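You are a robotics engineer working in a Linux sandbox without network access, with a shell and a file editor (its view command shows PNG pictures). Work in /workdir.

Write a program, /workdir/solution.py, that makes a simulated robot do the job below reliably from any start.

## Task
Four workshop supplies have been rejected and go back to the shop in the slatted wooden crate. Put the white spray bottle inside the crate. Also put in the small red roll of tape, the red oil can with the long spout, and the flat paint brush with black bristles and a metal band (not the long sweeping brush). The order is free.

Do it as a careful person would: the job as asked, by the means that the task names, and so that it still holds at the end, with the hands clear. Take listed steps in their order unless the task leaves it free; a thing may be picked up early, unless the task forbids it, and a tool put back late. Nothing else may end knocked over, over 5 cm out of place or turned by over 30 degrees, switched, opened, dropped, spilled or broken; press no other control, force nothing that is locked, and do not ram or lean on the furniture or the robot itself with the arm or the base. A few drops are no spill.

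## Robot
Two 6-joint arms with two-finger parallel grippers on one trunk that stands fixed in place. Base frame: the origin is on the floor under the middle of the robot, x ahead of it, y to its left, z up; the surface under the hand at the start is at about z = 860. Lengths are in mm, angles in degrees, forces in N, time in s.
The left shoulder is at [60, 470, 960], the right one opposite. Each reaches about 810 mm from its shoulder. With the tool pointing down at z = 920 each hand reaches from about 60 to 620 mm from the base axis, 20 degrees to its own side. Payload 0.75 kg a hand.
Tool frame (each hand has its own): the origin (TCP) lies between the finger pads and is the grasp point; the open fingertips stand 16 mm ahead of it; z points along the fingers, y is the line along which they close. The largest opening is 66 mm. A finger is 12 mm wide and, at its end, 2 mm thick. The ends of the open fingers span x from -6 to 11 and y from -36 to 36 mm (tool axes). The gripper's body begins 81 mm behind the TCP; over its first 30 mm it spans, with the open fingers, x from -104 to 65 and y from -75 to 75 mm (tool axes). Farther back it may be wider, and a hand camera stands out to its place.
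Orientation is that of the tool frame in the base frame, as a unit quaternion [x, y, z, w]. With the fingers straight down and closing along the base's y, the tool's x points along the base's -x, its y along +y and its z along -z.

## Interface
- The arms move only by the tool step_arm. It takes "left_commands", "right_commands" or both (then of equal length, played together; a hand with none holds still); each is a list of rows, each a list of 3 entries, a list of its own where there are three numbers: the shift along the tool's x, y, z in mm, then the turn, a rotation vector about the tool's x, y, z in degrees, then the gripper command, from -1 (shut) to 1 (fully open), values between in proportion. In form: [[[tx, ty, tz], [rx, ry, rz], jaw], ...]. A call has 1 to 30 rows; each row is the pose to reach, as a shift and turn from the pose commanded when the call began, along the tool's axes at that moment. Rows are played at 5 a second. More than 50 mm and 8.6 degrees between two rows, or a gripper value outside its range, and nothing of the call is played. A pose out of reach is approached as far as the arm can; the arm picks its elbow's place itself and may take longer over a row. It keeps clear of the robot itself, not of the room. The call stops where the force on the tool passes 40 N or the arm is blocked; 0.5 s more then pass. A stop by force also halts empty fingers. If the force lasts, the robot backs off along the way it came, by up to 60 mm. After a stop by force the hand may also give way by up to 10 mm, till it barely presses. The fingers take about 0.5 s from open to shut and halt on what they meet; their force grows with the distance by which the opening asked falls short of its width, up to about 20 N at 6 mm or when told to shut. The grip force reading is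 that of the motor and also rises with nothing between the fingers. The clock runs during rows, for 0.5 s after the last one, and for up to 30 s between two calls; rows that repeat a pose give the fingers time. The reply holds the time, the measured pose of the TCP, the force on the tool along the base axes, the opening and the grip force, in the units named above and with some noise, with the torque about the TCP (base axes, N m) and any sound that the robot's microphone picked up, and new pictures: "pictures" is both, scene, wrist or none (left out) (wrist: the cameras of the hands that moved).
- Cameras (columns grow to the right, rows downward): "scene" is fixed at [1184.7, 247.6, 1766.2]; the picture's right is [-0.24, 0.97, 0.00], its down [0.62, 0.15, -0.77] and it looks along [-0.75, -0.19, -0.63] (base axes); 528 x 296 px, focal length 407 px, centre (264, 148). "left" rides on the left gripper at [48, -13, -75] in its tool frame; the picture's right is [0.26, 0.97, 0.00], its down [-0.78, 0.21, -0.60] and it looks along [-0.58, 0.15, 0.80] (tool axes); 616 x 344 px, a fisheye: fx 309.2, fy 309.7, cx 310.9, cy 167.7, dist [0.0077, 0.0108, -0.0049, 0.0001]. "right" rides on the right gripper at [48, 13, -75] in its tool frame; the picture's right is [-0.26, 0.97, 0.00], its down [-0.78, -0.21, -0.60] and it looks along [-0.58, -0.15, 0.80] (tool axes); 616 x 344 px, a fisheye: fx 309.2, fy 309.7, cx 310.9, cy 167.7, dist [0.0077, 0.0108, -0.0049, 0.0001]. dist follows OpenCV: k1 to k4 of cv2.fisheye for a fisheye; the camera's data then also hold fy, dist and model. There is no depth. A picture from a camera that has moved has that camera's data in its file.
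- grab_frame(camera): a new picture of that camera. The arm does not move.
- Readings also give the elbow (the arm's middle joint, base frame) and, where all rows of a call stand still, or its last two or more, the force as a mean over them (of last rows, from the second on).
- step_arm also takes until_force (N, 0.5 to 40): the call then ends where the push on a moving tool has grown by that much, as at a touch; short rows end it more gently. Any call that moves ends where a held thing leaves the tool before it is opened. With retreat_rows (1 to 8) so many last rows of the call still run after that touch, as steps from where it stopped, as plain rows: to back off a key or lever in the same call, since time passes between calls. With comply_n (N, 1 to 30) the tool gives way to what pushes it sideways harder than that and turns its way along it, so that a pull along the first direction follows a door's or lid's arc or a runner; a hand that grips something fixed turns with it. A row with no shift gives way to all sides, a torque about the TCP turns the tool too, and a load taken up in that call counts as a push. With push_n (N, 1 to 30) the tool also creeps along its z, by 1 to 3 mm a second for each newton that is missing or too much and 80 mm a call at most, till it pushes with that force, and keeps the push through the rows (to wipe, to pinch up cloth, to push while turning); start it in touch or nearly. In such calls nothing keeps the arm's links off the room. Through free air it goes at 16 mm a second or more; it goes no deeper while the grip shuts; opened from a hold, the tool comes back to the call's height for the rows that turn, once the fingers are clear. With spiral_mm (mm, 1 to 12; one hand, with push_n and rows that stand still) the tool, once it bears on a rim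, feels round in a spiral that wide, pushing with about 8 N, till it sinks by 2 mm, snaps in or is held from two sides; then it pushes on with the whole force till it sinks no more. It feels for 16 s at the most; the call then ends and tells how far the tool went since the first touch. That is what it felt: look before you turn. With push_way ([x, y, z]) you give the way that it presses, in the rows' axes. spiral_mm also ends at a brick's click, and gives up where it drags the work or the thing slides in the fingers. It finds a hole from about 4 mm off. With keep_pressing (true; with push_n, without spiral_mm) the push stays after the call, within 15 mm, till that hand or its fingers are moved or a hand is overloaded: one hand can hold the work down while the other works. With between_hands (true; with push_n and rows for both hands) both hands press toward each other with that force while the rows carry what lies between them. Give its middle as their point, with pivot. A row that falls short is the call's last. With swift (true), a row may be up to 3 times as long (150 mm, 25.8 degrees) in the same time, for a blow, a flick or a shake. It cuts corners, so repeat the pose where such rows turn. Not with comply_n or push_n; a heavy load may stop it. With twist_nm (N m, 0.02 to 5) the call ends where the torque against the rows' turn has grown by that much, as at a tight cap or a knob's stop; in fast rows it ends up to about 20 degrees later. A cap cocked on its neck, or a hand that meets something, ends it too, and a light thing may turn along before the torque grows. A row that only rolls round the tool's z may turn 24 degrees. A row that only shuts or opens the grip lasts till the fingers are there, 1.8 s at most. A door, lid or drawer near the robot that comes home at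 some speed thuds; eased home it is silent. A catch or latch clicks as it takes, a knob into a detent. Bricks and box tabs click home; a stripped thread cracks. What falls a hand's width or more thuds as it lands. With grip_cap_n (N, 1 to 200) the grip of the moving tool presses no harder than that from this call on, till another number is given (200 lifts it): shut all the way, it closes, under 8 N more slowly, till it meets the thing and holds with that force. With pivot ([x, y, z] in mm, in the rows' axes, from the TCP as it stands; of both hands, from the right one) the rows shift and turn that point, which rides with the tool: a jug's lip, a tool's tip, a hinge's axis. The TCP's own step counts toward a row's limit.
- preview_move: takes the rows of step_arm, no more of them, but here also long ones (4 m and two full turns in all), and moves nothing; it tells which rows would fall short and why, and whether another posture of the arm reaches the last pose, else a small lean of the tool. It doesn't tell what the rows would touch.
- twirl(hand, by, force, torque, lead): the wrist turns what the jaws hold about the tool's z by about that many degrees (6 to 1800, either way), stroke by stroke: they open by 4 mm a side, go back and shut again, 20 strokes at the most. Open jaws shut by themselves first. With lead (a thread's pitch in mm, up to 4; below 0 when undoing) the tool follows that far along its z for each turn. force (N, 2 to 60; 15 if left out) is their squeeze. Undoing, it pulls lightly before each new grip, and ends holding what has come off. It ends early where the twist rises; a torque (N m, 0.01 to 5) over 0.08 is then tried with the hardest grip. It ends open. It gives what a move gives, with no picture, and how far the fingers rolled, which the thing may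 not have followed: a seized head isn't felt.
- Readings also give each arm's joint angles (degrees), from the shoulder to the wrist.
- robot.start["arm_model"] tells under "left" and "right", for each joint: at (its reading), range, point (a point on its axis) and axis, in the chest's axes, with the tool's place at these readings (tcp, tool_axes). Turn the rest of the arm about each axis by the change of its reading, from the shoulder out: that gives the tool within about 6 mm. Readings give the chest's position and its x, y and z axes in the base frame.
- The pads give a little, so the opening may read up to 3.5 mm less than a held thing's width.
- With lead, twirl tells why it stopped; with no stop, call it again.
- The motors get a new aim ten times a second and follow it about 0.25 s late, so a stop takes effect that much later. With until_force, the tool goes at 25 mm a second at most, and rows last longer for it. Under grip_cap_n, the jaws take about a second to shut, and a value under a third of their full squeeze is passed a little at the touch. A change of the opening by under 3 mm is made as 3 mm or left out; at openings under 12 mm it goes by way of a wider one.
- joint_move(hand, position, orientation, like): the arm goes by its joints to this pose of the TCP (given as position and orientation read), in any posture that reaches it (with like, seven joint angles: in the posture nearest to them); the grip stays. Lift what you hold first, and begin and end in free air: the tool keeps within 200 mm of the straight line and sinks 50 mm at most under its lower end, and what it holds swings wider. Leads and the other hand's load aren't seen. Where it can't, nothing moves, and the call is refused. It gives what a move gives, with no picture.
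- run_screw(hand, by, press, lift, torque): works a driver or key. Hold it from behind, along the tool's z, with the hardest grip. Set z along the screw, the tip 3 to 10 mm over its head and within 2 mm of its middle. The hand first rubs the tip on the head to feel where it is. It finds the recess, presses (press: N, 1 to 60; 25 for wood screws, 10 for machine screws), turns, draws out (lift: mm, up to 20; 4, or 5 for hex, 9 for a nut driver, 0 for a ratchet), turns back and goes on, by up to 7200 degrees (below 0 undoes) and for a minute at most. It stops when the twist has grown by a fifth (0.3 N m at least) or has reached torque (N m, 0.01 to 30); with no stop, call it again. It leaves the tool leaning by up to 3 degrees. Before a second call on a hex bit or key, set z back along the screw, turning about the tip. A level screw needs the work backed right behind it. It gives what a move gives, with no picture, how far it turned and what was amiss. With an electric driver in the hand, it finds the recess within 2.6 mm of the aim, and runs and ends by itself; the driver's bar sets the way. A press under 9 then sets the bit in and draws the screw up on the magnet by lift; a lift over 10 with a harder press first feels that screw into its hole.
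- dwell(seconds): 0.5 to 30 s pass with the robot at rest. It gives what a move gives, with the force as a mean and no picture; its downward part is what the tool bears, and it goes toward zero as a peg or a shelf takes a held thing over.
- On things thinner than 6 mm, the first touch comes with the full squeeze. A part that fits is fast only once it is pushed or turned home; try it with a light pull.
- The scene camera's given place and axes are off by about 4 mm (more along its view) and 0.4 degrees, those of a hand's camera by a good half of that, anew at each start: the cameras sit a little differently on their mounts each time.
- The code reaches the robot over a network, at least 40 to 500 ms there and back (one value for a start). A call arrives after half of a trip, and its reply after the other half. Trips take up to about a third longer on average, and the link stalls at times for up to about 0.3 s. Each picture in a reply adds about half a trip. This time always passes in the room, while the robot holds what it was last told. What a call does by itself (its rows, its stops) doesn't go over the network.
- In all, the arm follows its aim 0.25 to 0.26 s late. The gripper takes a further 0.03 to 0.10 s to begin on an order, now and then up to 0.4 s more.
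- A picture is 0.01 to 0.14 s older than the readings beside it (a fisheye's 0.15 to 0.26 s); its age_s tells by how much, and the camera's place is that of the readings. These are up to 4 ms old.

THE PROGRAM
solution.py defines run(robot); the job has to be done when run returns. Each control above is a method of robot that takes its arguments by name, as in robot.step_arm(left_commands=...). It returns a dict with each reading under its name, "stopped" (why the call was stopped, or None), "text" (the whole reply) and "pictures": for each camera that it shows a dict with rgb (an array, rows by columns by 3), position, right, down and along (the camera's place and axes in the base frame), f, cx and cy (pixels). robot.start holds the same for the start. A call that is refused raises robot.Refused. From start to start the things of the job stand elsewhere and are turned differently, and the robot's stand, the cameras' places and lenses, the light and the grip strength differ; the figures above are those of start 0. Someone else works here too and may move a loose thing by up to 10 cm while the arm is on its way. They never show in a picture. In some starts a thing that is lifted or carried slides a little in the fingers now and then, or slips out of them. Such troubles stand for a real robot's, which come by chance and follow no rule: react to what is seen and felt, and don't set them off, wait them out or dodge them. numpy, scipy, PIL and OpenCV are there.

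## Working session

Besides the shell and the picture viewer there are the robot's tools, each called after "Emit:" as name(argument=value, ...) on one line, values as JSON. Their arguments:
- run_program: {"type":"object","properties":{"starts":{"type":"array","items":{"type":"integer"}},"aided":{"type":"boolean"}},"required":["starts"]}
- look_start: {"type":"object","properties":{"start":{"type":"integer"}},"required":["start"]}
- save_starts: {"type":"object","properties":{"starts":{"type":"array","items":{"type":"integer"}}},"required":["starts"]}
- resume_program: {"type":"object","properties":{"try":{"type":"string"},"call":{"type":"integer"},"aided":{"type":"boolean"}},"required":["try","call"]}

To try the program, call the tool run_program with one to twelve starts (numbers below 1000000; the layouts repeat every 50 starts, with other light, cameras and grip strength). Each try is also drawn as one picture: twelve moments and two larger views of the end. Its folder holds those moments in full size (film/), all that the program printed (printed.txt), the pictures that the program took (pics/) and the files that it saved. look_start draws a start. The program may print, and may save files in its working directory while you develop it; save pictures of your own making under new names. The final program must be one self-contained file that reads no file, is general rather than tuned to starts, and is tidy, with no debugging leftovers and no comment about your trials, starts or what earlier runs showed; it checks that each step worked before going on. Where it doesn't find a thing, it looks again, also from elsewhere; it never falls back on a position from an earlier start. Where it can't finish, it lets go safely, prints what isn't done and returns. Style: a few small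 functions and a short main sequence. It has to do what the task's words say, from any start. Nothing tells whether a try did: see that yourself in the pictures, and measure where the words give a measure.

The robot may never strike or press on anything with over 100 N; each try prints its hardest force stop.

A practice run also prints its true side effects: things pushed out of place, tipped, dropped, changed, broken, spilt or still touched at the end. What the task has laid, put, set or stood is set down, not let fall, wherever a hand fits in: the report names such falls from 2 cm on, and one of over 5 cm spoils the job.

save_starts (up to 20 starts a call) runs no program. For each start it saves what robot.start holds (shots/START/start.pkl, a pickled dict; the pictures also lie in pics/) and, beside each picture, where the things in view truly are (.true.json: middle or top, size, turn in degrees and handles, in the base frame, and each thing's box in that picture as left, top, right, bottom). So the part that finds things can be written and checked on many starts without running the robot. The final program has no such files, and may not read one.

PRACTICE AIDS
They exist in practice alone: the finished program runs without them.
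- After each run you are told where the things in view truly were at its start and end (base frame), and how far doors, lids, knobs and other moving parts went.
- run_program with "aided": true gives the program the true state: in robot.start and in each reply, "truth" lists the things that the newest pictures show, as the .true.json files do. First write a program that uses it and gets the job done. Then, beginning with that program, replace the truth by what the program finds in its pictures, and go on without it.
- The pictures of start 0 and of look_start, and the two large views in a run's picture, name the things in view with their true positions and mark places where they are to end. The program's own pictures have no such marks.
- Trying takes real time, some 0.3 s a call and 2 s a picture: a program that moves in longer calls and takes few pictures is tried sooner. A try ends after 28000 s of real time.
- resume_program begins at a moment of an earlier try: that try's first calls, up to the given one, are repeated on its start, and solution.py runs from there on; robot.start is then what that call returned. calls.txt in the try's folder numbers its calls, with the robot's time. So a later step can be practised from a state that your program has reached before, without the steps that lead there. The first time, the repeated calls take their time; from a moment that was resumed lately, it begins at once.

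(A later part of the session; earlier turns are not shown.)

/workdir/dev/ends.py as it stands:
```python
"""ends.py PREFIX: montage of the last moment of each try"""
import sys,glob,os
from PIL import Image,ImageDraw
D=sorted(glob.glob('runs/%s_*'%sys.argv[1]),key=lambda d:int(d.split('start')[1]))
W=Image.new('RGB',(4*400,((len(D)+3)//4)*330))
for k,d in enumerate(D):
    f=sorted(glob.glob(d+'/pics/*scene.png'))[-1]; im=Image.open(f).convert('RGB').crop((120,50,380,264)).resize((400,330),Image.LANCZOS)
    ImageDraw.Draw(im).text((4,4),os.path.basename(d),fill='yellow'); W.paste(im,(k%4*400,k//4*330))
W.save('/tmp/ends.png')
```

View /tmp/ends.png

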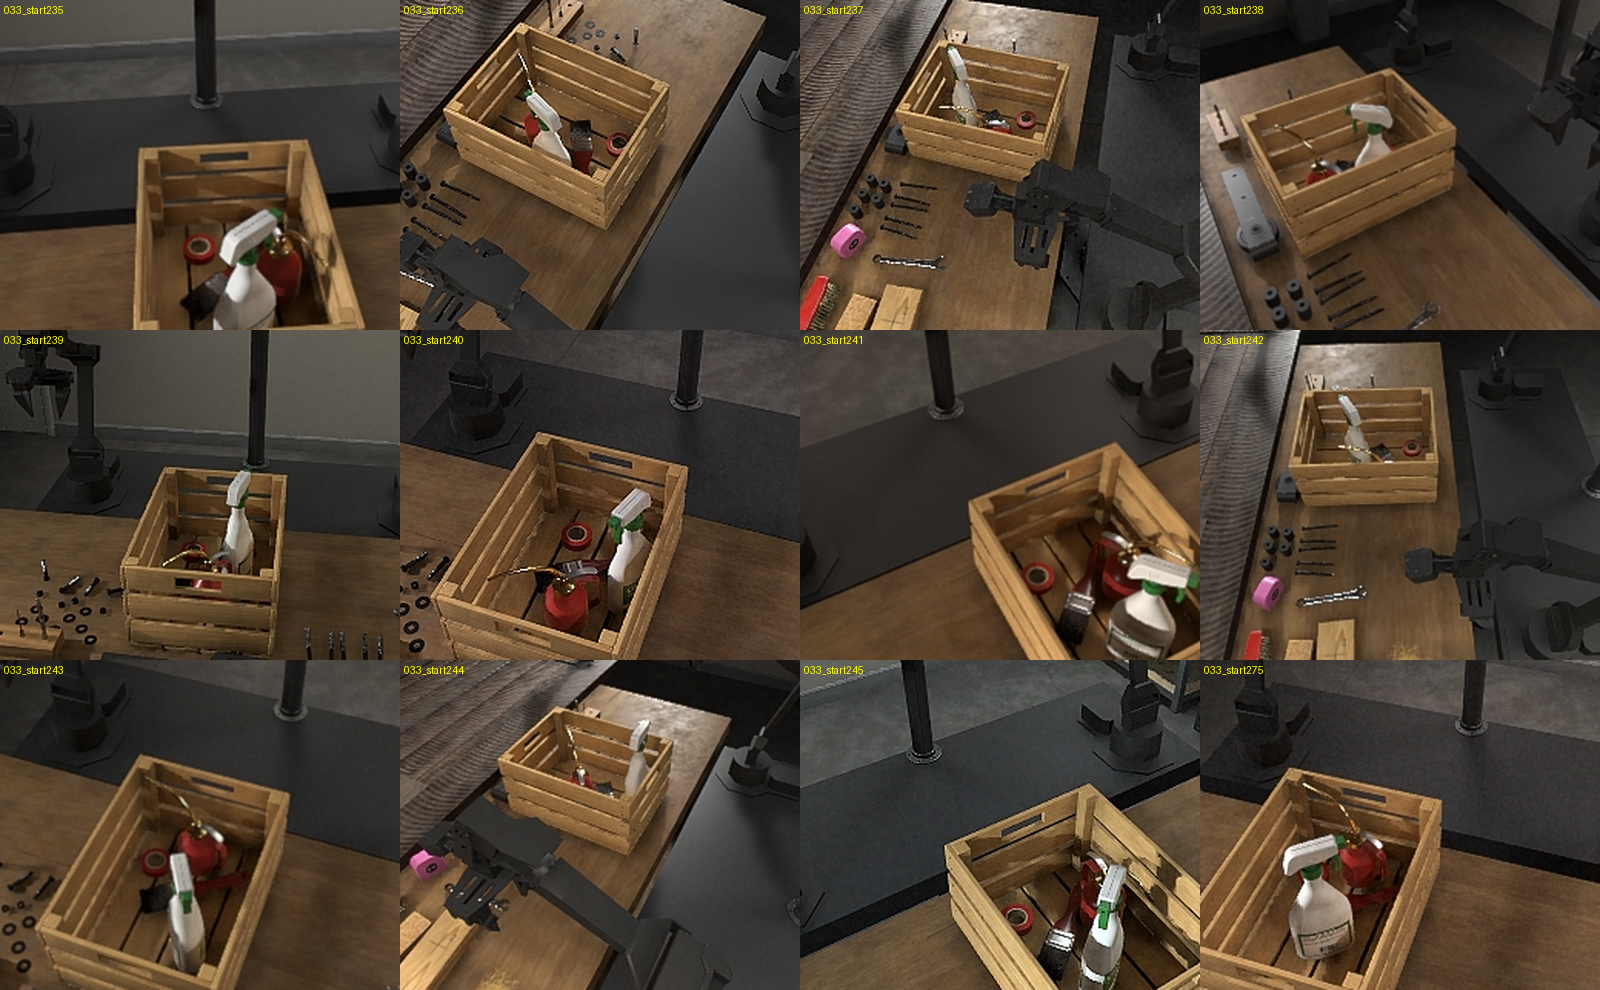

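Emit:
run_program(starts=[246,247,248,249,254,256,262,269,272,279,282,284])

```text
start 246: the program ran to its end; ended at 610 s after 241 calls; force stops 0; side effects: none; picture: runs/034_start246/film.png
truly, at the start (base frame, mm): spray bottle middle [388.0, -275.0, 995.0], turned -29.0 degrees; wooden crate middle [470.0, -40.0, 965.0], turned -180.0 degrees; insulating tape middle [402.0, -526.0, 869.0], turned 137.0 degrees; oil can middle [331.0, 246.0, 953.0], turned 2.0 degrees; paint brush middle [331.0, 451.0, 868.0], turned -3.0 degrees; spray bottle trigger middle [356.0, -257.0, 1085.0], turned to -0.0 degrees (shut 0.0, open 20.0); hex bolt middle [482.0, -438.0, 888.0], turned -163.0 degrees; hex bolt middle [502.0, -373.0, 866.0], turned -109.0 degrees; hex nut middle [538.0, -432.0, 864.0], turned 180.0 degrees; hex bolt middle [503.0, -321.0, 866.0], turned 83.0 degrees; pine test block middle [535.0, 600.0, 879.0], turned -177.0 degrees; 9/16 inch spanner middle [565.0, 395.0, 864.0], turned -172.0 degrees; hex nut middle [568.0, -369.0, 864.0], turned -157.0 degrees; flat washer middle [586.0, -422.0, 861.0], turned -169.0 degrees; flat washer middle [614.0, -397.0, 861.0], turned -158.0 degrees; flat washer middle [629.0, -438.0, 861.0], turned -180.0 degrees
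truly, at the end (base frame, mm): spray bottle middle [441.0, 48.0, 1007.0], turned -17.0 degrees; wooden crate middle [470.0, -40.0, 965.0], turned 180.0 degrees; insulating tape middle [339.0, -74.0, 881.0], turned -76.0 degrees; oil can middle [544.0, -64.0, 965.0], turned 124.0 degrees; paint brush middle [413.0, -32.0, 880.0], turned -53.0 degrees; hex bolt middle [482.0, -438.0, 888.0], turned -163.0 degrees; hex bolt middle [502.0, -373.0, 866.0], turned -109.0 degrees; hex nut middle [538.0, -432.0, 864.0], turned 180.0 degrees; hex bolt middle [503.0, -321.0, 866.0], turned 83.0 degrees; pine test block middle [535.0, 600.0, 879.0], turned -177.0 degrees; 9/16 inch spanner middle [565.0, 395.0, 864.0], turned -172.0 degrees; hex nut middle [568.0, -369.0, 864.0], turned -157.0 degrees; flat washer middle [586.0, -422.0, 861.0], turned -169.0 degrees
truly, parts that move: spray bottle trigger turns from 0 (shut) to 20 (open) degrees: -0 at the start, -0 to -0 on the way, -0 at the end; hanger wheel turns from 0 (shut) to 360 (open) degrees: 0 at the start, 0 to 0 on the way, 0 at the end
Setback: the oil can seems to have been moved
The paint brush is in the crate.
The roll of tape is in the crate.
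The oil can is in the crate.
The spray bottle is in the crate.

start 247: the program ran to its end; ended at 810 s after 351 calls; force stops 0; side effects: none; picture: runs/034_start247/film.png
truly, at the start (base frame, mm): spray bottle middle [390.0, -353.0, 995.0], turned -113.0 degrees; wooden crate middle [448.0, -103.0, 965.0], turned 179.0 degrees; insulating tape middle [384.0, -561.0, 869.0], turned -84.0 degrees; oil can middle [442.0, 194.0, 953.0], turned -142.0 degrees; paint brush middle [262.0, 236.0, 868.0], turned 79.0 degrees; spray bottle trigger middle [404.0, -319.0, 1085.0], turned to -0.0 degrees (shut 0.0, open 20.0); hex bolt middle [482.0, -488.0, 888.0], turned -163.0 degrees; hex bolt middle [502.0, -423.0, 866.0], turned -109.0 degrees; hex bolt middle [503.0, -371.0, 866.0], turned 83.0 degrees; pine test block middle [535.0, 550.0, 879.0], turned -177.0 degrees; hex nut middle [538.0, -482.0, 864.0], turned 180.0 degrees; hex bolt middle [502.0, -304.0, 866.0], turned -143.0 degrees; hex nut middle [551.0, -394.0, 864.0], turned -134.0 degrees; hex nut middle [568.0, -419.0, 864.0], turned -157.0 degrees; safety goggles middle [320.0, 790.0, 897.0], turned -80.0 degrees; 9/16 inch spanner middle [565.0, 345.0, 864.0], turned -172.0 degrees
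truly, at the end (base frame, mm): spray bottle middle [310.0, -82.0, 1007.0], turned -55.0 degrees; wooden crate middle [448.0, -103.0, 965.0], turned 179.0 degrees; insulating tape middle [329.0, -171.0, 881.0], turned 45.0 degrees; oil can middle [509.0, -106.0, 965.0], turned 135.0 degrees; paint brush middle [383.0, -84.0, 880.0], turned -55.0 degrees; hex bolt middle [482.0, -488.0, 888.0], turned -163.0 degrees; hex bolt middle [502.0, -423.0, 866.0], turned -109.0 degrees; hex bolt middle [503.0, -371.0, 866.0], turned 83.0 degrees; hex nut middle [538.0, -482.0, 864.0], turned 180.0 degrees; pine test block middle [535.0, 550.0, 879.0], turned -177.0 degrees; hex bolt middle [502.0, -304.0, 866.0], turned -143.0 degrees; hex nut middle [551.0, -394.0, 864.0], turned -134.0 degrees; hex nut middle [568.0, -419.0, 864.0], turned -157.0 degrees; spray bottle trigger middle [288.0, -52.0, 1097.0], turned to -0.0 degrees (shut 0.0, open 20.0); flat washer middle [586.0, -472.0, 861.0], turned -169.0 degrees; safety goggles middle [320.0, 790.0, 897.0], turned -80.0 degrees
truly, parts that move: spray bottle trigger turns from 0 (shut) to 20 (open) degrees: -0 at the start, -0 to -0 on the way, -0 at the end; hanger wheel turns from 0 (shut) to 360 (open) degrees: 0 at the start, 0 to 0 on the way, 0 at the end
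Setback: the oil can is not in the fingers
The paint brush is in the crate.
The roll of tape is in the crate.
The oil can is in the crate.
The spray bottle is in the crate.

start 248: the program ran to its end; ended at 848 s after 318 calls; force stops 0; side effects: none; picture: runs/034_start248/film.png
truly, at the start (base frame, mm): spray bottle middle [396.0, -355.0, 995.0], turned -15.0 degrees; wooden crate middle [470.0, -90.0, 965.0], turned -180.0 degrees; insulating tape middle [407.0, -443.0, 869.0], turned 87.0 degrees; oil can middle [398.0, 149.0, 953.0], turned 24.0 degrees; paint brush middle [291.0, 329.0, 868.0], turned 145.0 degrees; spray bottle trigger middle [360.0, -346.0, 1085.0], turned to -0.0 degrees (shut 0.0, open 20.0); hex bolt middle [482.0, -488.0, 888.0], turned -163.0 degrees; hex bolt middle [502.0, -423.0, 866.0], turned -109.0 degrees; hex bolt middle [503.0, -371.0, 866.0], turned 83.0 degrees; pine test block middle [535.0, 550.0, 879.0], turned -177.0 degrees; hex nut middle [538.0, -482.0, 864.0], turned 180.0 degrees; hex bolt middle [502.0, -304.0, 866.0], turned -143.0 degrees; hex nut middle [551.0, -394.0, 864.0], turned -134.0 degrees; hex nut middle [568.0, -419.0, 864.0], turned -157.0 degrees; safety goggles middle [320.0, 790.0, 897.0], turned -80.0 degrees; 9/16 inch spanner middle [565.0, 345.0, 864.0], turned -172.0 degrees
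truly, at the end (base frame, mm): spray bottle middle [560.0, -61.0, 1007.0], turned -52.0 degrees; wooden crate middle [470.0, -90.0, 965.0], turned 180.0 degrees; insulating tape middle [545.0, -160.0, 881.0], turned -51.0 degrees; oil can middle [446.0, -21.0, 965.0], turned 150.0 degrees; paint brush middle [405.0, -79.0, 880.0], turned -53.0 degrees; hex bolt middle [482.0, -488.0, 888.0], turned -163.0 degrees; hex bolt middle [502.0, -423.0, 866.0], turned -109.0 degrees; hex bolt middle [503.0, -371.0, 866.0], turned 83.0 degrees; pine test block middle [535.0, 550.0, 879.0], turned -177.0 degrees; hex nut middle [538.0, -482.0, 864.0], turned 180.0 degrees; hex bolt middle [502.0, -304.0, 866.0], turned -143.0 degrees; hex nut middle [551.0, -394.0, 864.0], turned -134.0 degrees; hex nut middle [568.0, -419.0, 864.0], turned -157.0 degrees; safety goggles middle [320.0, 790.0, 897.0], turned -80.0 degrees; flat washer middle [586.0, -472.0, 861.0], turned -169.0 degrees; 9/16 inch spanner middle [565.0, 345.0, 864.0], turned -172.0 degrees
truly, parts that move: spray bottle trigger turns from 0 (shut) to 20 (open) degrees: -0 at the start, -0 to -0 on the way, -0 at the end; hanger wheel turns from 0 (shut) to 360 (open) degrees: 0 at the start, 0 to 0 on the way, 0 at the end
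Setback: the oil can is not in the fingers
The paint brush is in the crate.
The roll of tape is in the crate.
The oil can is in the crate.
The spray bottle is in the crate.

start 249: the program ran to its end; ended at 559 s after 242 calls; force stops 0; side effects: none; picture: runs/034_start249/film.png
truly, at the start (base frame, mm): spray bottle middle [378.0, -216.0, 995.0], turned -139.0 degrees; wooden crate middle [470.0, 10.0, 965.0], turned -180.0 degrees; insulating tape middle [256.0, -358.0, 869.0], turned -176.0 degrees; oil can middle [422.0, 268.0, 953.0], turned 25.0 degrees; paint brush middle [302.0, 502.0, 868.0], turned -101.0 degrees; spray bottle trigger middle [405.0, -192.0, 1085.0], turned to -0.0 degrees (shut 0.0, open 20.0); hex bolt middle [482.0, -388.0, 888.0], turned -163.0 degrees; hex bolt middle [502.0, -323.0, 866.0], turned -109.0 degrees; 9/16 inch spanner middle [565.0, 445.0, 864.0], turned -172.0 degrees; pine test block middle [535.0, 650.0, 879.0], turned -177.0 degrees; hex bolt middle [503.0, -271.0, 866.0], turned 83.0 degrees; flat washer middle [586.0, -372.0, 861.0], turned -169.0 degrees; hex nut middle [551.0, -294.0, 864.0], turned -134.0 degrees; hex nut middle [568.0, -319.0, 864.0], turned -157.0 degrees; hex bolt middle [502.0, -204.0, 866.0], turned -143.0 degrees; lag screw middle [618.0, 377.0, 866.0], turned -93.0 degrees
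truly, at the end (base frame, mm): spray bottle middle [551.0, 16.0, 1007.0], turned 124.0 degrees; wooden crate middle [470.0, 10.0, 965.0], turned -180.0 degrees; insulating tape middle [360.0, -52.0, 881.0], turned 150.0 degrees; oil can middle [463.0, 90.0, 965.0], turned -158.0 degrees; paint brush middle [418.0, 14.0, 880.0], turned -48.0 degrees; hex bolt middle [482.0, -388.0, 888.0], turned -163.0 degrees; hex bolt middle [502.0, -323.0, 866.0], turned -109.0 degrees; hex nut middle [538.0, -382.0, 864.0], turned 180.0 degrees; 9/16 inch spanner middle [565.0, 445.0, 864.0], turned -172.0 degrees; hex bolt middle [503.0, -271.0, 866.0], turned 83.0 degrees; pine test block middle [535.0, 650.0, 879.0], turned -177.0 degrees
truly, parts that move: spray bottle trigger turns from 0 (shut) to 20 (open) degrees: -0 at the start, -0 to -0 on the way, -0 at the end; hanger wheel turns from 0 (shut) to 360 (open) degrees: 0 at the start, 0 to 0 on the way, 0 at the end
Setback: the paint brush seems to have been moved
The paint brush is in the crate.
The roll of tape is in the crate.
The oil can is in the crate.
The spray bottle is in the crate.

start 254: the program ran to its end; ended at 1309 s after 683 calls; force stops 0; side effects: none; picture: runs/034_start254/film.png
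truly, at the start (base frame, mm): spray bottle middle [402.0, -330.0, 995.0], turned -132.0 degrees; wooden crate middle [470.0, -90.0, 965.0], turned -180.0 degrees; insulating tape middle [318.0, -456.0, 869.0], turned 44.0 degrees; oil can middle [328.0, 156.0, 953.0], turned 174.0 degrees; paint brush middle [342.0, 361.0, 868.0], turned -126.0 degrees; hex bolt middle [482.0, -488.0, 888.0], turned -163.0 degrees; hex bolt middle [502.0, -423.0, 866.0], turned -109.0 degrees; hex bolt middle [503.0, -371.0, 866.0], turned 83.0 degrees; pine test block middle [535.0, 550.0, 879.0], turned -177.0 degrees; hex nut middle [538.0, -482.0, 864.0], turned 180.0 degrees; hex nut middle [551.0, -394.0, 864.0], turned -134.0 degrees; hex nut middle [568.0, -419.0, 864.0], turned -157.0 degrees; 9/16 inch spanner middle [565.0, 345.0, 864.0], turned -172.0 degrees; safety goggles middle [320.0, 790.0, 897.0], turned -80.0 degrees; flat washer middle [586.0, -472.0, 861.0], turned -169.0 degrees; flat washer middle [578.0, -361.0, 861.0], turned -125.0 degrees
truly, at the end (base frame, mm): spray bottle middle [556.0, -87.0, 1007.0], turned -157.0 degrees; wooden crate middle [470.0, -90.0, 965.0], turned 180.0 degrees; insulating tape middle [345.0, -133.0, 881.0], turned -70.0 degrees; oil can middle [457.0, -5.0, 965.0], turned 171.0 degrees; paint brush middle [405.0, -75.0, 880.0], turned -54.0 degrees; hex bolt middle [482.0, -488.0, 888.0], turned -163.0 degrees; hex bolt middle [502.0, -423.0, 866.0], turned -109.0 degrees; pine test block middle [535.0, 550.0, 879.0], turned -177.0 degrees; hex bolt middle [503.0, -371.0, 866.0], turned 83.0 degrees; hex nut middle [538.0, -482.0, 864.0], turned 180.0 degrees; safety goggles middle [320.0, 790.0, 897.0], turned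 -80.0 degrees; hex nut middle [551.0, -394.0, 864.0], turned -134.0 degrees; hex nut middle [568.0, -419.0, 864.0], turned -157.0 degrees; 9/16 inch spanner middle [565.0, 345.0, 864.0], turned -172.0 degrees
truly, parts that move: spray bottle trigger turns from 0 (shut) to 20 (open) degrees: -0 at the start, -0 to -0 on the way, -0 at the end; hanger wheel turns from 0 (shut) to 360 (open) degrees: 0 at the start, 0 to 0 on the way, 0 at the end
Setback: the crate has been moved
Setback: the crate has been moved
Setback: the crate has been moved
Setback: the crate has been moved
The paint brush is in the crate.
The roll of tape is in the crate.
The oil can is in the crate.
The spray bottle is in the crate.

start 256: the program ran to its end; ended at 523 s after 212 calls; force stops 0; side effects: none; picture: runs/034_start256/film.png
truly, at the start (base frame, mm): spray bottle middle [362.0, -276.0, 995.0], turned 160.0 degrees; wooden crate middle [520.0, -40.0, 965.0], turned -180.0 degrees; insulating tape middle [488.0, -535.0, 869.0], turned -82.0 degrees; oil can middle [499.0, 248.0, 953.0], turned 107.0 degrees; paint brush middle [302.0, 332.0, 868.0], turned 112.0 degrees; spray bottle trigger middle [397.0, -288.0, 1085.0], turned to -0.0 degrees (shut 0.0, open 20.0); hex bolt middle [532.0, -438.0, 888.0], turned -163.0 degrees; hex bolt middle [552.0, -373.0, 866.0], turned -109.0 degrees; hex bolt middle [553.0, -321.0, 866.0], turned 83.0 degrees; hex nut middle [588.0, -432.0, 864.0], turned 180.0 degrees; pine test block middle [585.0, 600.0, 879.0], turned -177.0 degrees; 9/16 inch spanner middle [615.0, 395.0, 864.0], turned -172.0 degrees; hex nut middle [601.0, -344.0, 864.0], turned -134.0 degrees; hex nut middle [618.0, -369.0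, 864.0], turned -157.0 degrees; safety goggles middle [370.0, 840.0, 897.0], turned -80.0 degrees
truly, at the end (base frame, mm): spray bottle middle [576.0, -40.0, 1007.0], turned 117.0 degrees; wooden crate middle [520.0, -40.0, 965.0], turned 180.0 degrees; insulating tape middle [398.0, -100.0, 881.0], turned -43.0 degrees; oil can middle [514.0, 49.0, 965.0], turned 175.0 degrees; paint brush middle [457.0, -27.0, 880.0], turned -54.0 degrees; hex bolt middle [532.0, -438.0, 888.0], turned -163.0 degrees; hex bolt middle [552.0, -373.0, 866.0], turned -109.0 degrees; hex bolt middle [553.0, -321.0, 866.0], turned 83.0 degrees; hex nut middle [588.0, -432.0, 864.0], turned 180.0 degrees
truly, parts that move: spray bottle trigger turns from 0 (shut) to 20 (open) degrees: -0 at the start, -0 to -0 on the way, -0 at the end; hanger wheel turns from 0 (shut) to 360 (open) degrees: 0 at the start, 0 to 0 on the way, 0 at the end
The paint brush is in the crate.
The roll of tape is in the crate.
The oil can is in the crate.
The spray bottle is in the crate.

start 262: the program ran to its end; ended at 689 s after 320 calls; force stops 0; side effects: none; picture: runs/034_start262/film.png
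truly, at the start (base frame, mm): spray bottle middle [438.0, -326.0, 995.0], turned -114.0 degrees; wooden crate middle [513.0, 34.0, 965.0], turned -4.0 degrees; insulating tape middle [325.0, -362.0, 869.0], turned 110.0 degrees; oil can middle [438.0, 257.0, 953.0], turned -4.0 degrees; paint brush middle [331.0, 445.0, 868.0], turned 103.0 degrees; spray bottle trigger middle [453.0, -292.0, 1085.0], turned to -0.0 degrees (shut 0.0, open 20.0); hex bolt middle [532.0, -388.0, 888.0], turned -163.0 degrees; hex nut middle [588.0, -382.0, 864.0], turned 180.0 degrees; 9/16 inch spanner middle [615.0, 445.0, 864.0], turned -172.0 degrees; hex bolt middle [553.0, -271.0, 866.0], turned 83.0 degrees; pine test block middle [585.0, 650.0, 879.0], turned -177.0 degrees
truly, at the end (base frame, mm): spray bottle middle [501.0, 118.0, 1007.0], turned -134.0 degrees; wooden crate middle [513.0, 34.0, 965.0], turned -4.0 degrees; insulating tape middle [412.0, -28.0, 881.0], turned 87.0 degrees; oil can middle [617.0, 9.0, 965.0], turned 123.0 degrees; paint brush middle [460.0, 41.0, 880.0], turned -46.0 degrees; hex bolt middle [532.0, -388.0, 888.0], turned -163.0 degrees; hex nut middle [588.0, -382.0, 864.0], turned 180.0 degrees
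truly, parts that move: spray bottle trigger turns from 0 (shut) to 20 (open) degrees: -0 at the start, -0 to -0 on the way, -0 at the end; hanger wheel turns from 0 (shut) to 360 (open) degrees: 0 at the start, 0 to 0 on the way, 0 at the end
The paint brush is in the crate.
The roll of tape is in the crate.
The oil can is in the crate.
The spray bottle is in the crate.

start 269: the program ran to its end; ended at 558 s after 254 calls; force stops 2, the hardest at 40 N; side effects: none; picture: runs/034_start269/film.png
truly, at the start (base frame, mm): spray bottle middle [360.0, -263.0, 995.0], turned 9.0 degrees; wooden crate middle [470.0, -40.0, 965.0], turned -180.0 degrees; insulating tape middle [252.0, -400.0, 869.0], turned 171.0 degrees; oil can middle [341.0, 208.0, 953.0], turned -150.0 degrees; paint brush middle [324.0, 410.0, 868.0], turned -54.0 degrees; spray bottle trigger middle [323.0, -269.0, 1085.0], turned to -0.0 degrees (shut 0.0, open 20.0); hex bolt middle [482.0, -438.0, 888.0], turned -163.0 degrees; hex bolt middle [502.0, -373.0, 866.0], turned -109.0 degrees; hex nut middle [538.0, -432.0, 864.0], turned 180.0 degrees; hex bolt middle [503.0, -321.0, 866.0], turned 83.0 degrees; pine test block middle [535.0, 600.0, 879.0], turned -177.0 degrees; 9/16 inch spanner middle [565.0, 395.0, 864.0], turned -172.0 degrees; flat washer middle [586.0, -422.0, 861.0], turned -169.0 degrees; flat washer middle [578.0, -311.0, 861.0], turned -125.0 degrees; flat washer middle [614.0, -397.0, 861.0], turned -158.0 degrees; flat washer middle [629.0, -438.0, 861.0], turned -180.0 degrees
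truly, at the end (base frame, mm): spray bottle middle [539.0, -27.0, 1007.0], turned -76.0 degrees; wooden crate middle [470.0, -40.0, 965.0], turned 180.0 degrees; insulating tape middle [347.0, -68.0, 881.0], turned 62.0 degrees; oil can middle [467.0, 45.0, 965.0], turned -159.0 degrees; paint brush middle [411.0, -33.0, 880.0], turned -51.0 degrees; hex bolt middle [482.0, -438.0, 888.0], turned -163.0 degrees; hex bolt middle [502.0, -373.0, 866.0], turned -109.0 degrees; hex nut middle [538.0, -432.0, 864.0], turned 180.0 degrees; hex bolt middle [503.0, -321.0, 866.0], turned 83.0 degrees; pine test block middle [535.0, 600.0, 879.0], turned -177.0 degrees; 9/16 inch spanner middle [565.0, 395.0, 864.0], turned -172.0 degrees; hex nut middle [551.0, -344.0, 864.0], turned -134.0 degrees; hex nut middle [568.0, -369.0, 864.0], turned -157.0 degrees; flat washer middle [586.0, -422.0, 861.0], turned -169.0 degrees
truly, parts that move: spray bottle trigger turns from 0 (shut) to 20 (open) degrees: -0 at the start, -0 to -0 on the way, -0 at the end; hanger wheel turns from 0 (shut) to 360 (open) degrees: 0 at the start, 0 to 0 on the way, 0 at the end
The paint brush is in the crate.
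The roll of tape is in the crate.
The oil can is in the crate.
The spray bottle is in the crate.

start 272: the program ran to its end; ended at 526 s after 246 calls; force stops 0; side effects: none; picture: runs/034_start272/film.png
truly, at the start (base frame, mm): spray bottle middle [368.0, -298.0, 995.0], turned -80.0 degrees; wooden crate middle [520.0, -40.0, 965.0], turned -180.0 degrees; insulating tape middle [352.0, -459.0, 869.0], turned 83.0 degrees; oil can middle [542.0, 241.0, 953.0], turned -85.0 degrees; paint brush middle [418.0, 399.0, 868.0], turned -110.0 degrees; spray bottle trigger middle [361.0, -261.0, 1085.0], turned to -0.0 degrees (shut 0.0, open 20.0); hex bolt middle [532.0, -438.0, 888.0], turned -163.0 degrees; hex bolt middle [552.0, -373.0, 866.0], turned -109.0 degrees; hex bolt middle [553.0, -321.0, 866.0], turned 83.0 degrees; hex nut middle [588.0, -432.0, 864.0], turned 180.0 degrees; pine test block middle [585.0, 600.0, 879.0], turned -177.0 degrees; 9/16 inch spanner middle [615.0, 395.0, 864.0], turned -172.0 degrees; hex nut middle [601.0, -344.0, 864.0], turned -134.0 degrees; hex nut middle [618.0, -369.0, 864.0], turned -157.0 degrees
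truly, at the end (base frame, mm): spray bottle middle [610.0, -37.0, 1007.0], turned -162.0 degrees; wooden crate middle [520.0, -40.0, 965.0], turned 180.0 degrees; insulating tape middle [402.0, -108.0, 881.0], turned -160.0 degrees; oil can middle [502.0, 45.0, 965.0], turned 178.0 degrees; paint brush middle [460.0, -29.0, 880.0], turned -53.0 degrees; hex bolt middle [532.0, -438.0, 888.0], turned -163.0 degrees; hex bolt middle [552.0, -373.0, 866.0], turned -109.0 degrees; hex bolt middle [553.0, -321.0, 866.0], turned 83.0 degrees; hex nut middle [588.0, -432.0, 864.0], turned 180.0 degrees
truly, parts that move: spray bottle trigger turns from 0 (shut) to 20 (open) degrees: -0 at the start, -0 to -0 on the way, -0 at the end; hanger wheel turns from 0 (shut) to 360 (open) degrees: 0 at the start, 0 to 0 on the way, 0 at the end
The paint brush is in the crate.
The roll of tape is in the crate.
The oil can is in the crate.
The spray bottle is in the crate.

start 279: the program ran to its end; ended at 592 s after 250 calls; force stops 1, the hardest at 40 N; side effects: none; picture: runs/034_start279/film.png
truly, at the start (base frame, mm): spray bottle middle [357.0, -295.0, 995.0], turned 103.0 degrees; wooden crate middle [470.0, -40.0, 965.0], turned -180.0 degrees; insulating tape middle [353.0, -415.0, 869.0], turned -112.0 degrees; oil can middle [413.0, 202.0, 953.0], turned -5.0 degrees; paint brush middle [326.0, 400.0, 868.0], turned 64.0 degrees; spray bottle trigger middle [365.0, -331.0, 1085.0], turned to -0.0 degrees (shut 0.0, open 20.0); hex bolt middle [482.0, -438.0, 888.0], turned -163.0 degrees; hex bolt middle [502.0, -373.0, 866.0], turned -109.0 degrees; hex nut middle [538.0, -432.0, 864.0], turned 180.0 degrees; hex bolt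 middle [503.0, -321.0, 866.0], turned 83.0 degrees; pine test block middle [535.0, 600.0, 879.0], turned -177.0 degrees; 9/16 inch spanner middle [565.0, 395.0, 864.0], turned -172.0 degrees; hex nut middle [568.0, -369.0, 864.0], turned -157.0 degrees; flat washer middle [586.0, -422.0, 861.0], turned -169.0 degrees; flat washer middle [578.0, -311.0, 861.0], turned -125.0 degrees; flat washer middle [614.0, -397.0, 861.0], turned -158.0 degrees
truly, at the end (base frame, mm): spray bottle middle [515.0, -33.0, 1007.0], turned 125.0 degrees; wooden crate middle [470.0, -40.0, 965.0], turned -180.0 degrees; insulating tape middle [430.0, 47.0, 881.0], turned -72.0 degrees; oil can middle [338.0, -78.0, 965.0], turned 75.0 degrees; paint brush middle [414.0, -33.0, 880.0], turned -54.0 degrees; hex bolt middle [482.0, -438.0, 888.0], turned -163.0 degrees; hex bolt middle [502.0, -373.0, 866.0], turned -109.0 degrees; hex nut middle [538.0, -432.0, 864.0], turned 180.0 degrees; hex bolt middle [503.0, -321.0, 866.0], turned 83.0 degrees; pine test block middle [535.0, 600.0, 879.0], turned -177.0 degrees; hex nut middle [551.0, -344.0, 864.0], turned -134.0 degrees; 9/16 inch spanner middle [565.0, 395.0, 864.0], turned -172.0 degrees; hex nut middle [568.0, -369.0, 864.0], turned -157.0 degrees; flat washer middle [586.0, -422.0, 861.0], turned -169.0 degrees
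truly, parts that move: spray bottle trigger turns from 0 (shut) to 20 (open) degrees: -0 at the start, -0 to -0 on the way, -0 at the end; hanger wheel turns from 0 (shut) to 360 (open) degrees: 0 at the start, 0 to 0 on the way, 0 at the end
The paint brush is in the crate.
The roll of tape is in the crate.
The oil can is in the crate.
The spray bottle is in the crate.

start 282: the program ran to its end; ended at 698 s after 347 calls; force stops 1, the hardest at 40 N; side effects: none; picture: runs/034_start282/film.png
truly, at the start (base frame, mm): spray bottle middle [378.0, -443.0, 995.0], turned 163.0 degrees; wooden crate middle [470.0, -90.0, 965.0], turned -180.0 degrees; insulating tape middle [385.0, -596.0, 869.0], turned -56.0 degrees; oil can middle [379.0, 166.0, 953.0], turned -155.0 degrees; paint brush middle [291.0, 368.0, 868.0], turned -91.0 degrees; spray bottle trigger middle [413.0, -453.0, 1085.0], turned to -0.0 degrees (shut 0.0, open 20.0); hex bolt middle [482.0, -488.0, 888.0], turned -163.0 degrees; hex bolt middle [502.0, -423.0, 866.0], turned -109.0 degrees; pine test block middle [535.0, 550.0, 879.0], turned -177.0 degrees; hex nut middle [538.0, -482.0, 864.0], turned 180.0 degrees; safety goggles middle [320.0, 790.0, 897.0], turned -80.0 degrees; 9/16 inch spanner middle [565.0, 345.0, 864.0], turned -172.0 degrees; flat washer middle [586.0, -472.0, 861.0], turned -169.0 degrees; flat washer middle [604.0, -389.0, 861.0], turned -136.0 degrees; flat washer middle [614.0, -447.0, 861.0], turned -158.0 degrees; sanding block middle [630.0, 510.0, 875.0], turned -94.0 degrees
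truly, at the end (base frame, mm): spray bottle middle [600.0, -84.0, 1007.0], turned 133.0 degrees; wooden crate middle [470.0, -90.0, 965.0], turned 180.0 degrees; oil can middle [446.0, -12.0, 965.0], turned 152.0 degrees; paint brush middle [406.0, -77.0, 880.0], turned -51.0 degrees; hex bolt middle [482.0, -488.0, 888.0], turned -163.0 degrees; hex bolt middle [502.0, -423.0, 866.0], turned -109.0 degrees; hex bolt middle [503.0, -371.0, 866.0], turned 83.0 degrees; hex nut middle [538.0, -482.0, 864.0], turned 180.0 degrees; pine test block middle [535.0, 550.0, 879.0], turned -177.0 degrees; hex nut middle [551.0, -394.0, 864.0], turned -134.0 degrees; hex nut middle [568.0, -419.0, 864.0], turned -157.0 degrees; flat washer middle [586.0, -472.0, 861.0], turned -169.0 degrees; safety goggles middle [320.0, 790.0, 897.0], turned -80.0 degrees; 9/16 inch spanner middle [565.0, 345.0, 864.0], turned -172.0 degrees
truly, parts that move: spray bottle trigger turns from 0 (shut) to 20 (open) degrees: -0 at the start, -0 to -0 on the way, -0 at the end; hanger wheel turns from 0 (shut) to 360 (open) degrees: 0 at the start, 0 to 0 on the way, 0 at the end
Setback: the roll of tape seems to have been moved
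The paint brush is in the crate.
The roll of tape is in the crate.
The oil can is in the crate.
The spray bottle is in the crate.

start 284: the program ran to its end; ended at 643 s after 245 calls; force stops 0; side effects: none; picture: runs/034_start284/film.png
truly, at the start (base frame, mm): spray bottle middle [427.0, -298.0, 995.0], turned 98.0 degrees; wooden crate middle [549.0, -36.0, 965.0], turned 0.0 degrees; insulating tape middle [499.0, -436.0, 869.0], turned -58.0 degrees; oil can middle [443.0, 172.0, 953.0], turned -178.0 degrees; paint brush middle [415.0, 383.0, 868.0], turned -3.0 degrees; spray bottle trigger middle [433.0, -335.0, 1085.0], turned to -0.0 degrees (shut 0.0, open 20.0); hex bolt middle [582.0, -438.0, 888.0], turned -163.0 degrees; hex bolt middle [602.0, -373.0, 866.0], turned -109.0 degrees; hex bolt middle [603.0, -321.0, 866.0], turned 83.0 degrees; hex nut middle [638.0, -432.0, 864.0], turned 180.0 degrees
truly, at the end (base frame, mm): spray bottle middle [577.0, 2.0, 1007.0], turned 140.0 degrees; wooden crate middle [549.0, -36.0, 965.0], turned 0.0 degrees; insulating tape middle [450.0, -117.0, 881.0], turned -155.0 degrees; oil can middle [416.0, -62.0, 965.0], turned 81.0 degrees; paint brush middle [487.0, -25.0, 880.0], turned -57.0 degrees; hex bolt middle [582.0, -438.0, 888.0], turned -163.0 degrees
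truly, parts that move: spray bottle trigger turns from 0 (shut) to 20 (open) degrees: -0 at the start, -0 to -0 on the way, -0 at the end; hanger wheel turns from 0 (shut) to 360 (open) degrees: 0 at the start, 0 to 0 on the way, 0 at the end
The paint brush is in the crate.
The roll of tape is in the crate.
The oil can is in the crate.
The spray bottle is in the crate.
```

```bash
cd /workdir && python dev/ends.py 034; ls runs/034_start282/pics/*.png | tail -14 | tr '\n' ' '; echo; ls runs/034_start254/pics/*scene.png | tr '\n' ' '; python - <<'EOF'
import cv2,glob,numpy as np
f=sorted(glob.glob('/workdir/runs/034_start282/pics/*.png'))
f=[x for x in f if 'scene' not in x][-6:]
im=[cv2.imread(x) for x in f]
cv2.imwrite('/tmp/t282.png',np.vstack([np.hstack(im[:3]),np.hstack(im[3:])]))
EOF
```

```text
runs/034_start282/pics/340_right.png runs/034_start282/pics/343_right.png runs/034_start282/pics/345_scene.png runs/034_start282/pics/346_scene.png runs/034_start282/pics/350_right.png runs/034_start282/pics/351_scene.png runs/034_start282/pics/354_right.png runs/034_start282/pics/355_scene.png runs/034_start282/pics/359_scene.png runs/034_start282/pics/369_right.png runs/034_start282/pics/375_right.png runs/034_start282/pics/378_right.png runs/034_start282/pics/381_right.png runs/034_start282/pics/383_scene.png 
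runs/034_start254/pics/000_scene.png runs/034_start254/pics/085_scene.png runs/034_start254/pics/086_scene.png runs/034_start254/pics/092_scene.png runs/034_start254/pics/096_scene.png runs/034_start254/pics/100_scene.png runs/034_start254/pics/130_scene.png runs/034_start254/pics/135_scene.png runs/034_start254/pics/139_scene.png runs/034_start254/pics/143_scene.png runs/034_start254/pics/171_scene.png runs/034_start254/pics/176_scene.png runs/034_start254/pics/180_scene.png runs/034_start254/pics/184_scene.png runs/034_start254/pics/207_scene.png runs/034_start254/pics/280_scene.png runs/034_start254/pics/281_scene.png runs/034_start254/pics/286_scene.png runs/034_start254/pics/290_scene.png runs/034_start254/pics/294_scene.png runs/034_start254/pics/312_scene.png runs/034_start254/pics/384_scene.png runs/034_start254/pics/385_scene.png runs/034_start254/pics/390_scene.png runs/034_start254/pics/394_scene.png runs/034_start254/pics/398_scene.png runs/034_start254/pics/415_scene.png runs/034_start254/pics/488_scene.png runs/034_start254/pics/489_scene.png runs/034_start254/pics/493_scene.png runs/034_start254/pics/497_scene.png runs/034_start254/pics/501_scene.png runs/034_start254/pics/518_scene.png runs/034_start254/pics/588_scene.png runs/034_start254/pics/589_scene.png runs/034_start254/pics/593_scene.png runs/034_start254/pics/597_scene.png runs/034_start254/pics/601_scene.png runs/034_start254/pics/618_scene.png runs/034_start254/pics/688_scene.png runs/034_start254/pics/689_scene.png runs/034_start254/pics/693_scene.png runs/034_start254/pics/697_scene.png runs/034_start254/pics/701_scene.png runs/034_start254/pics/724_scene.png 
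```

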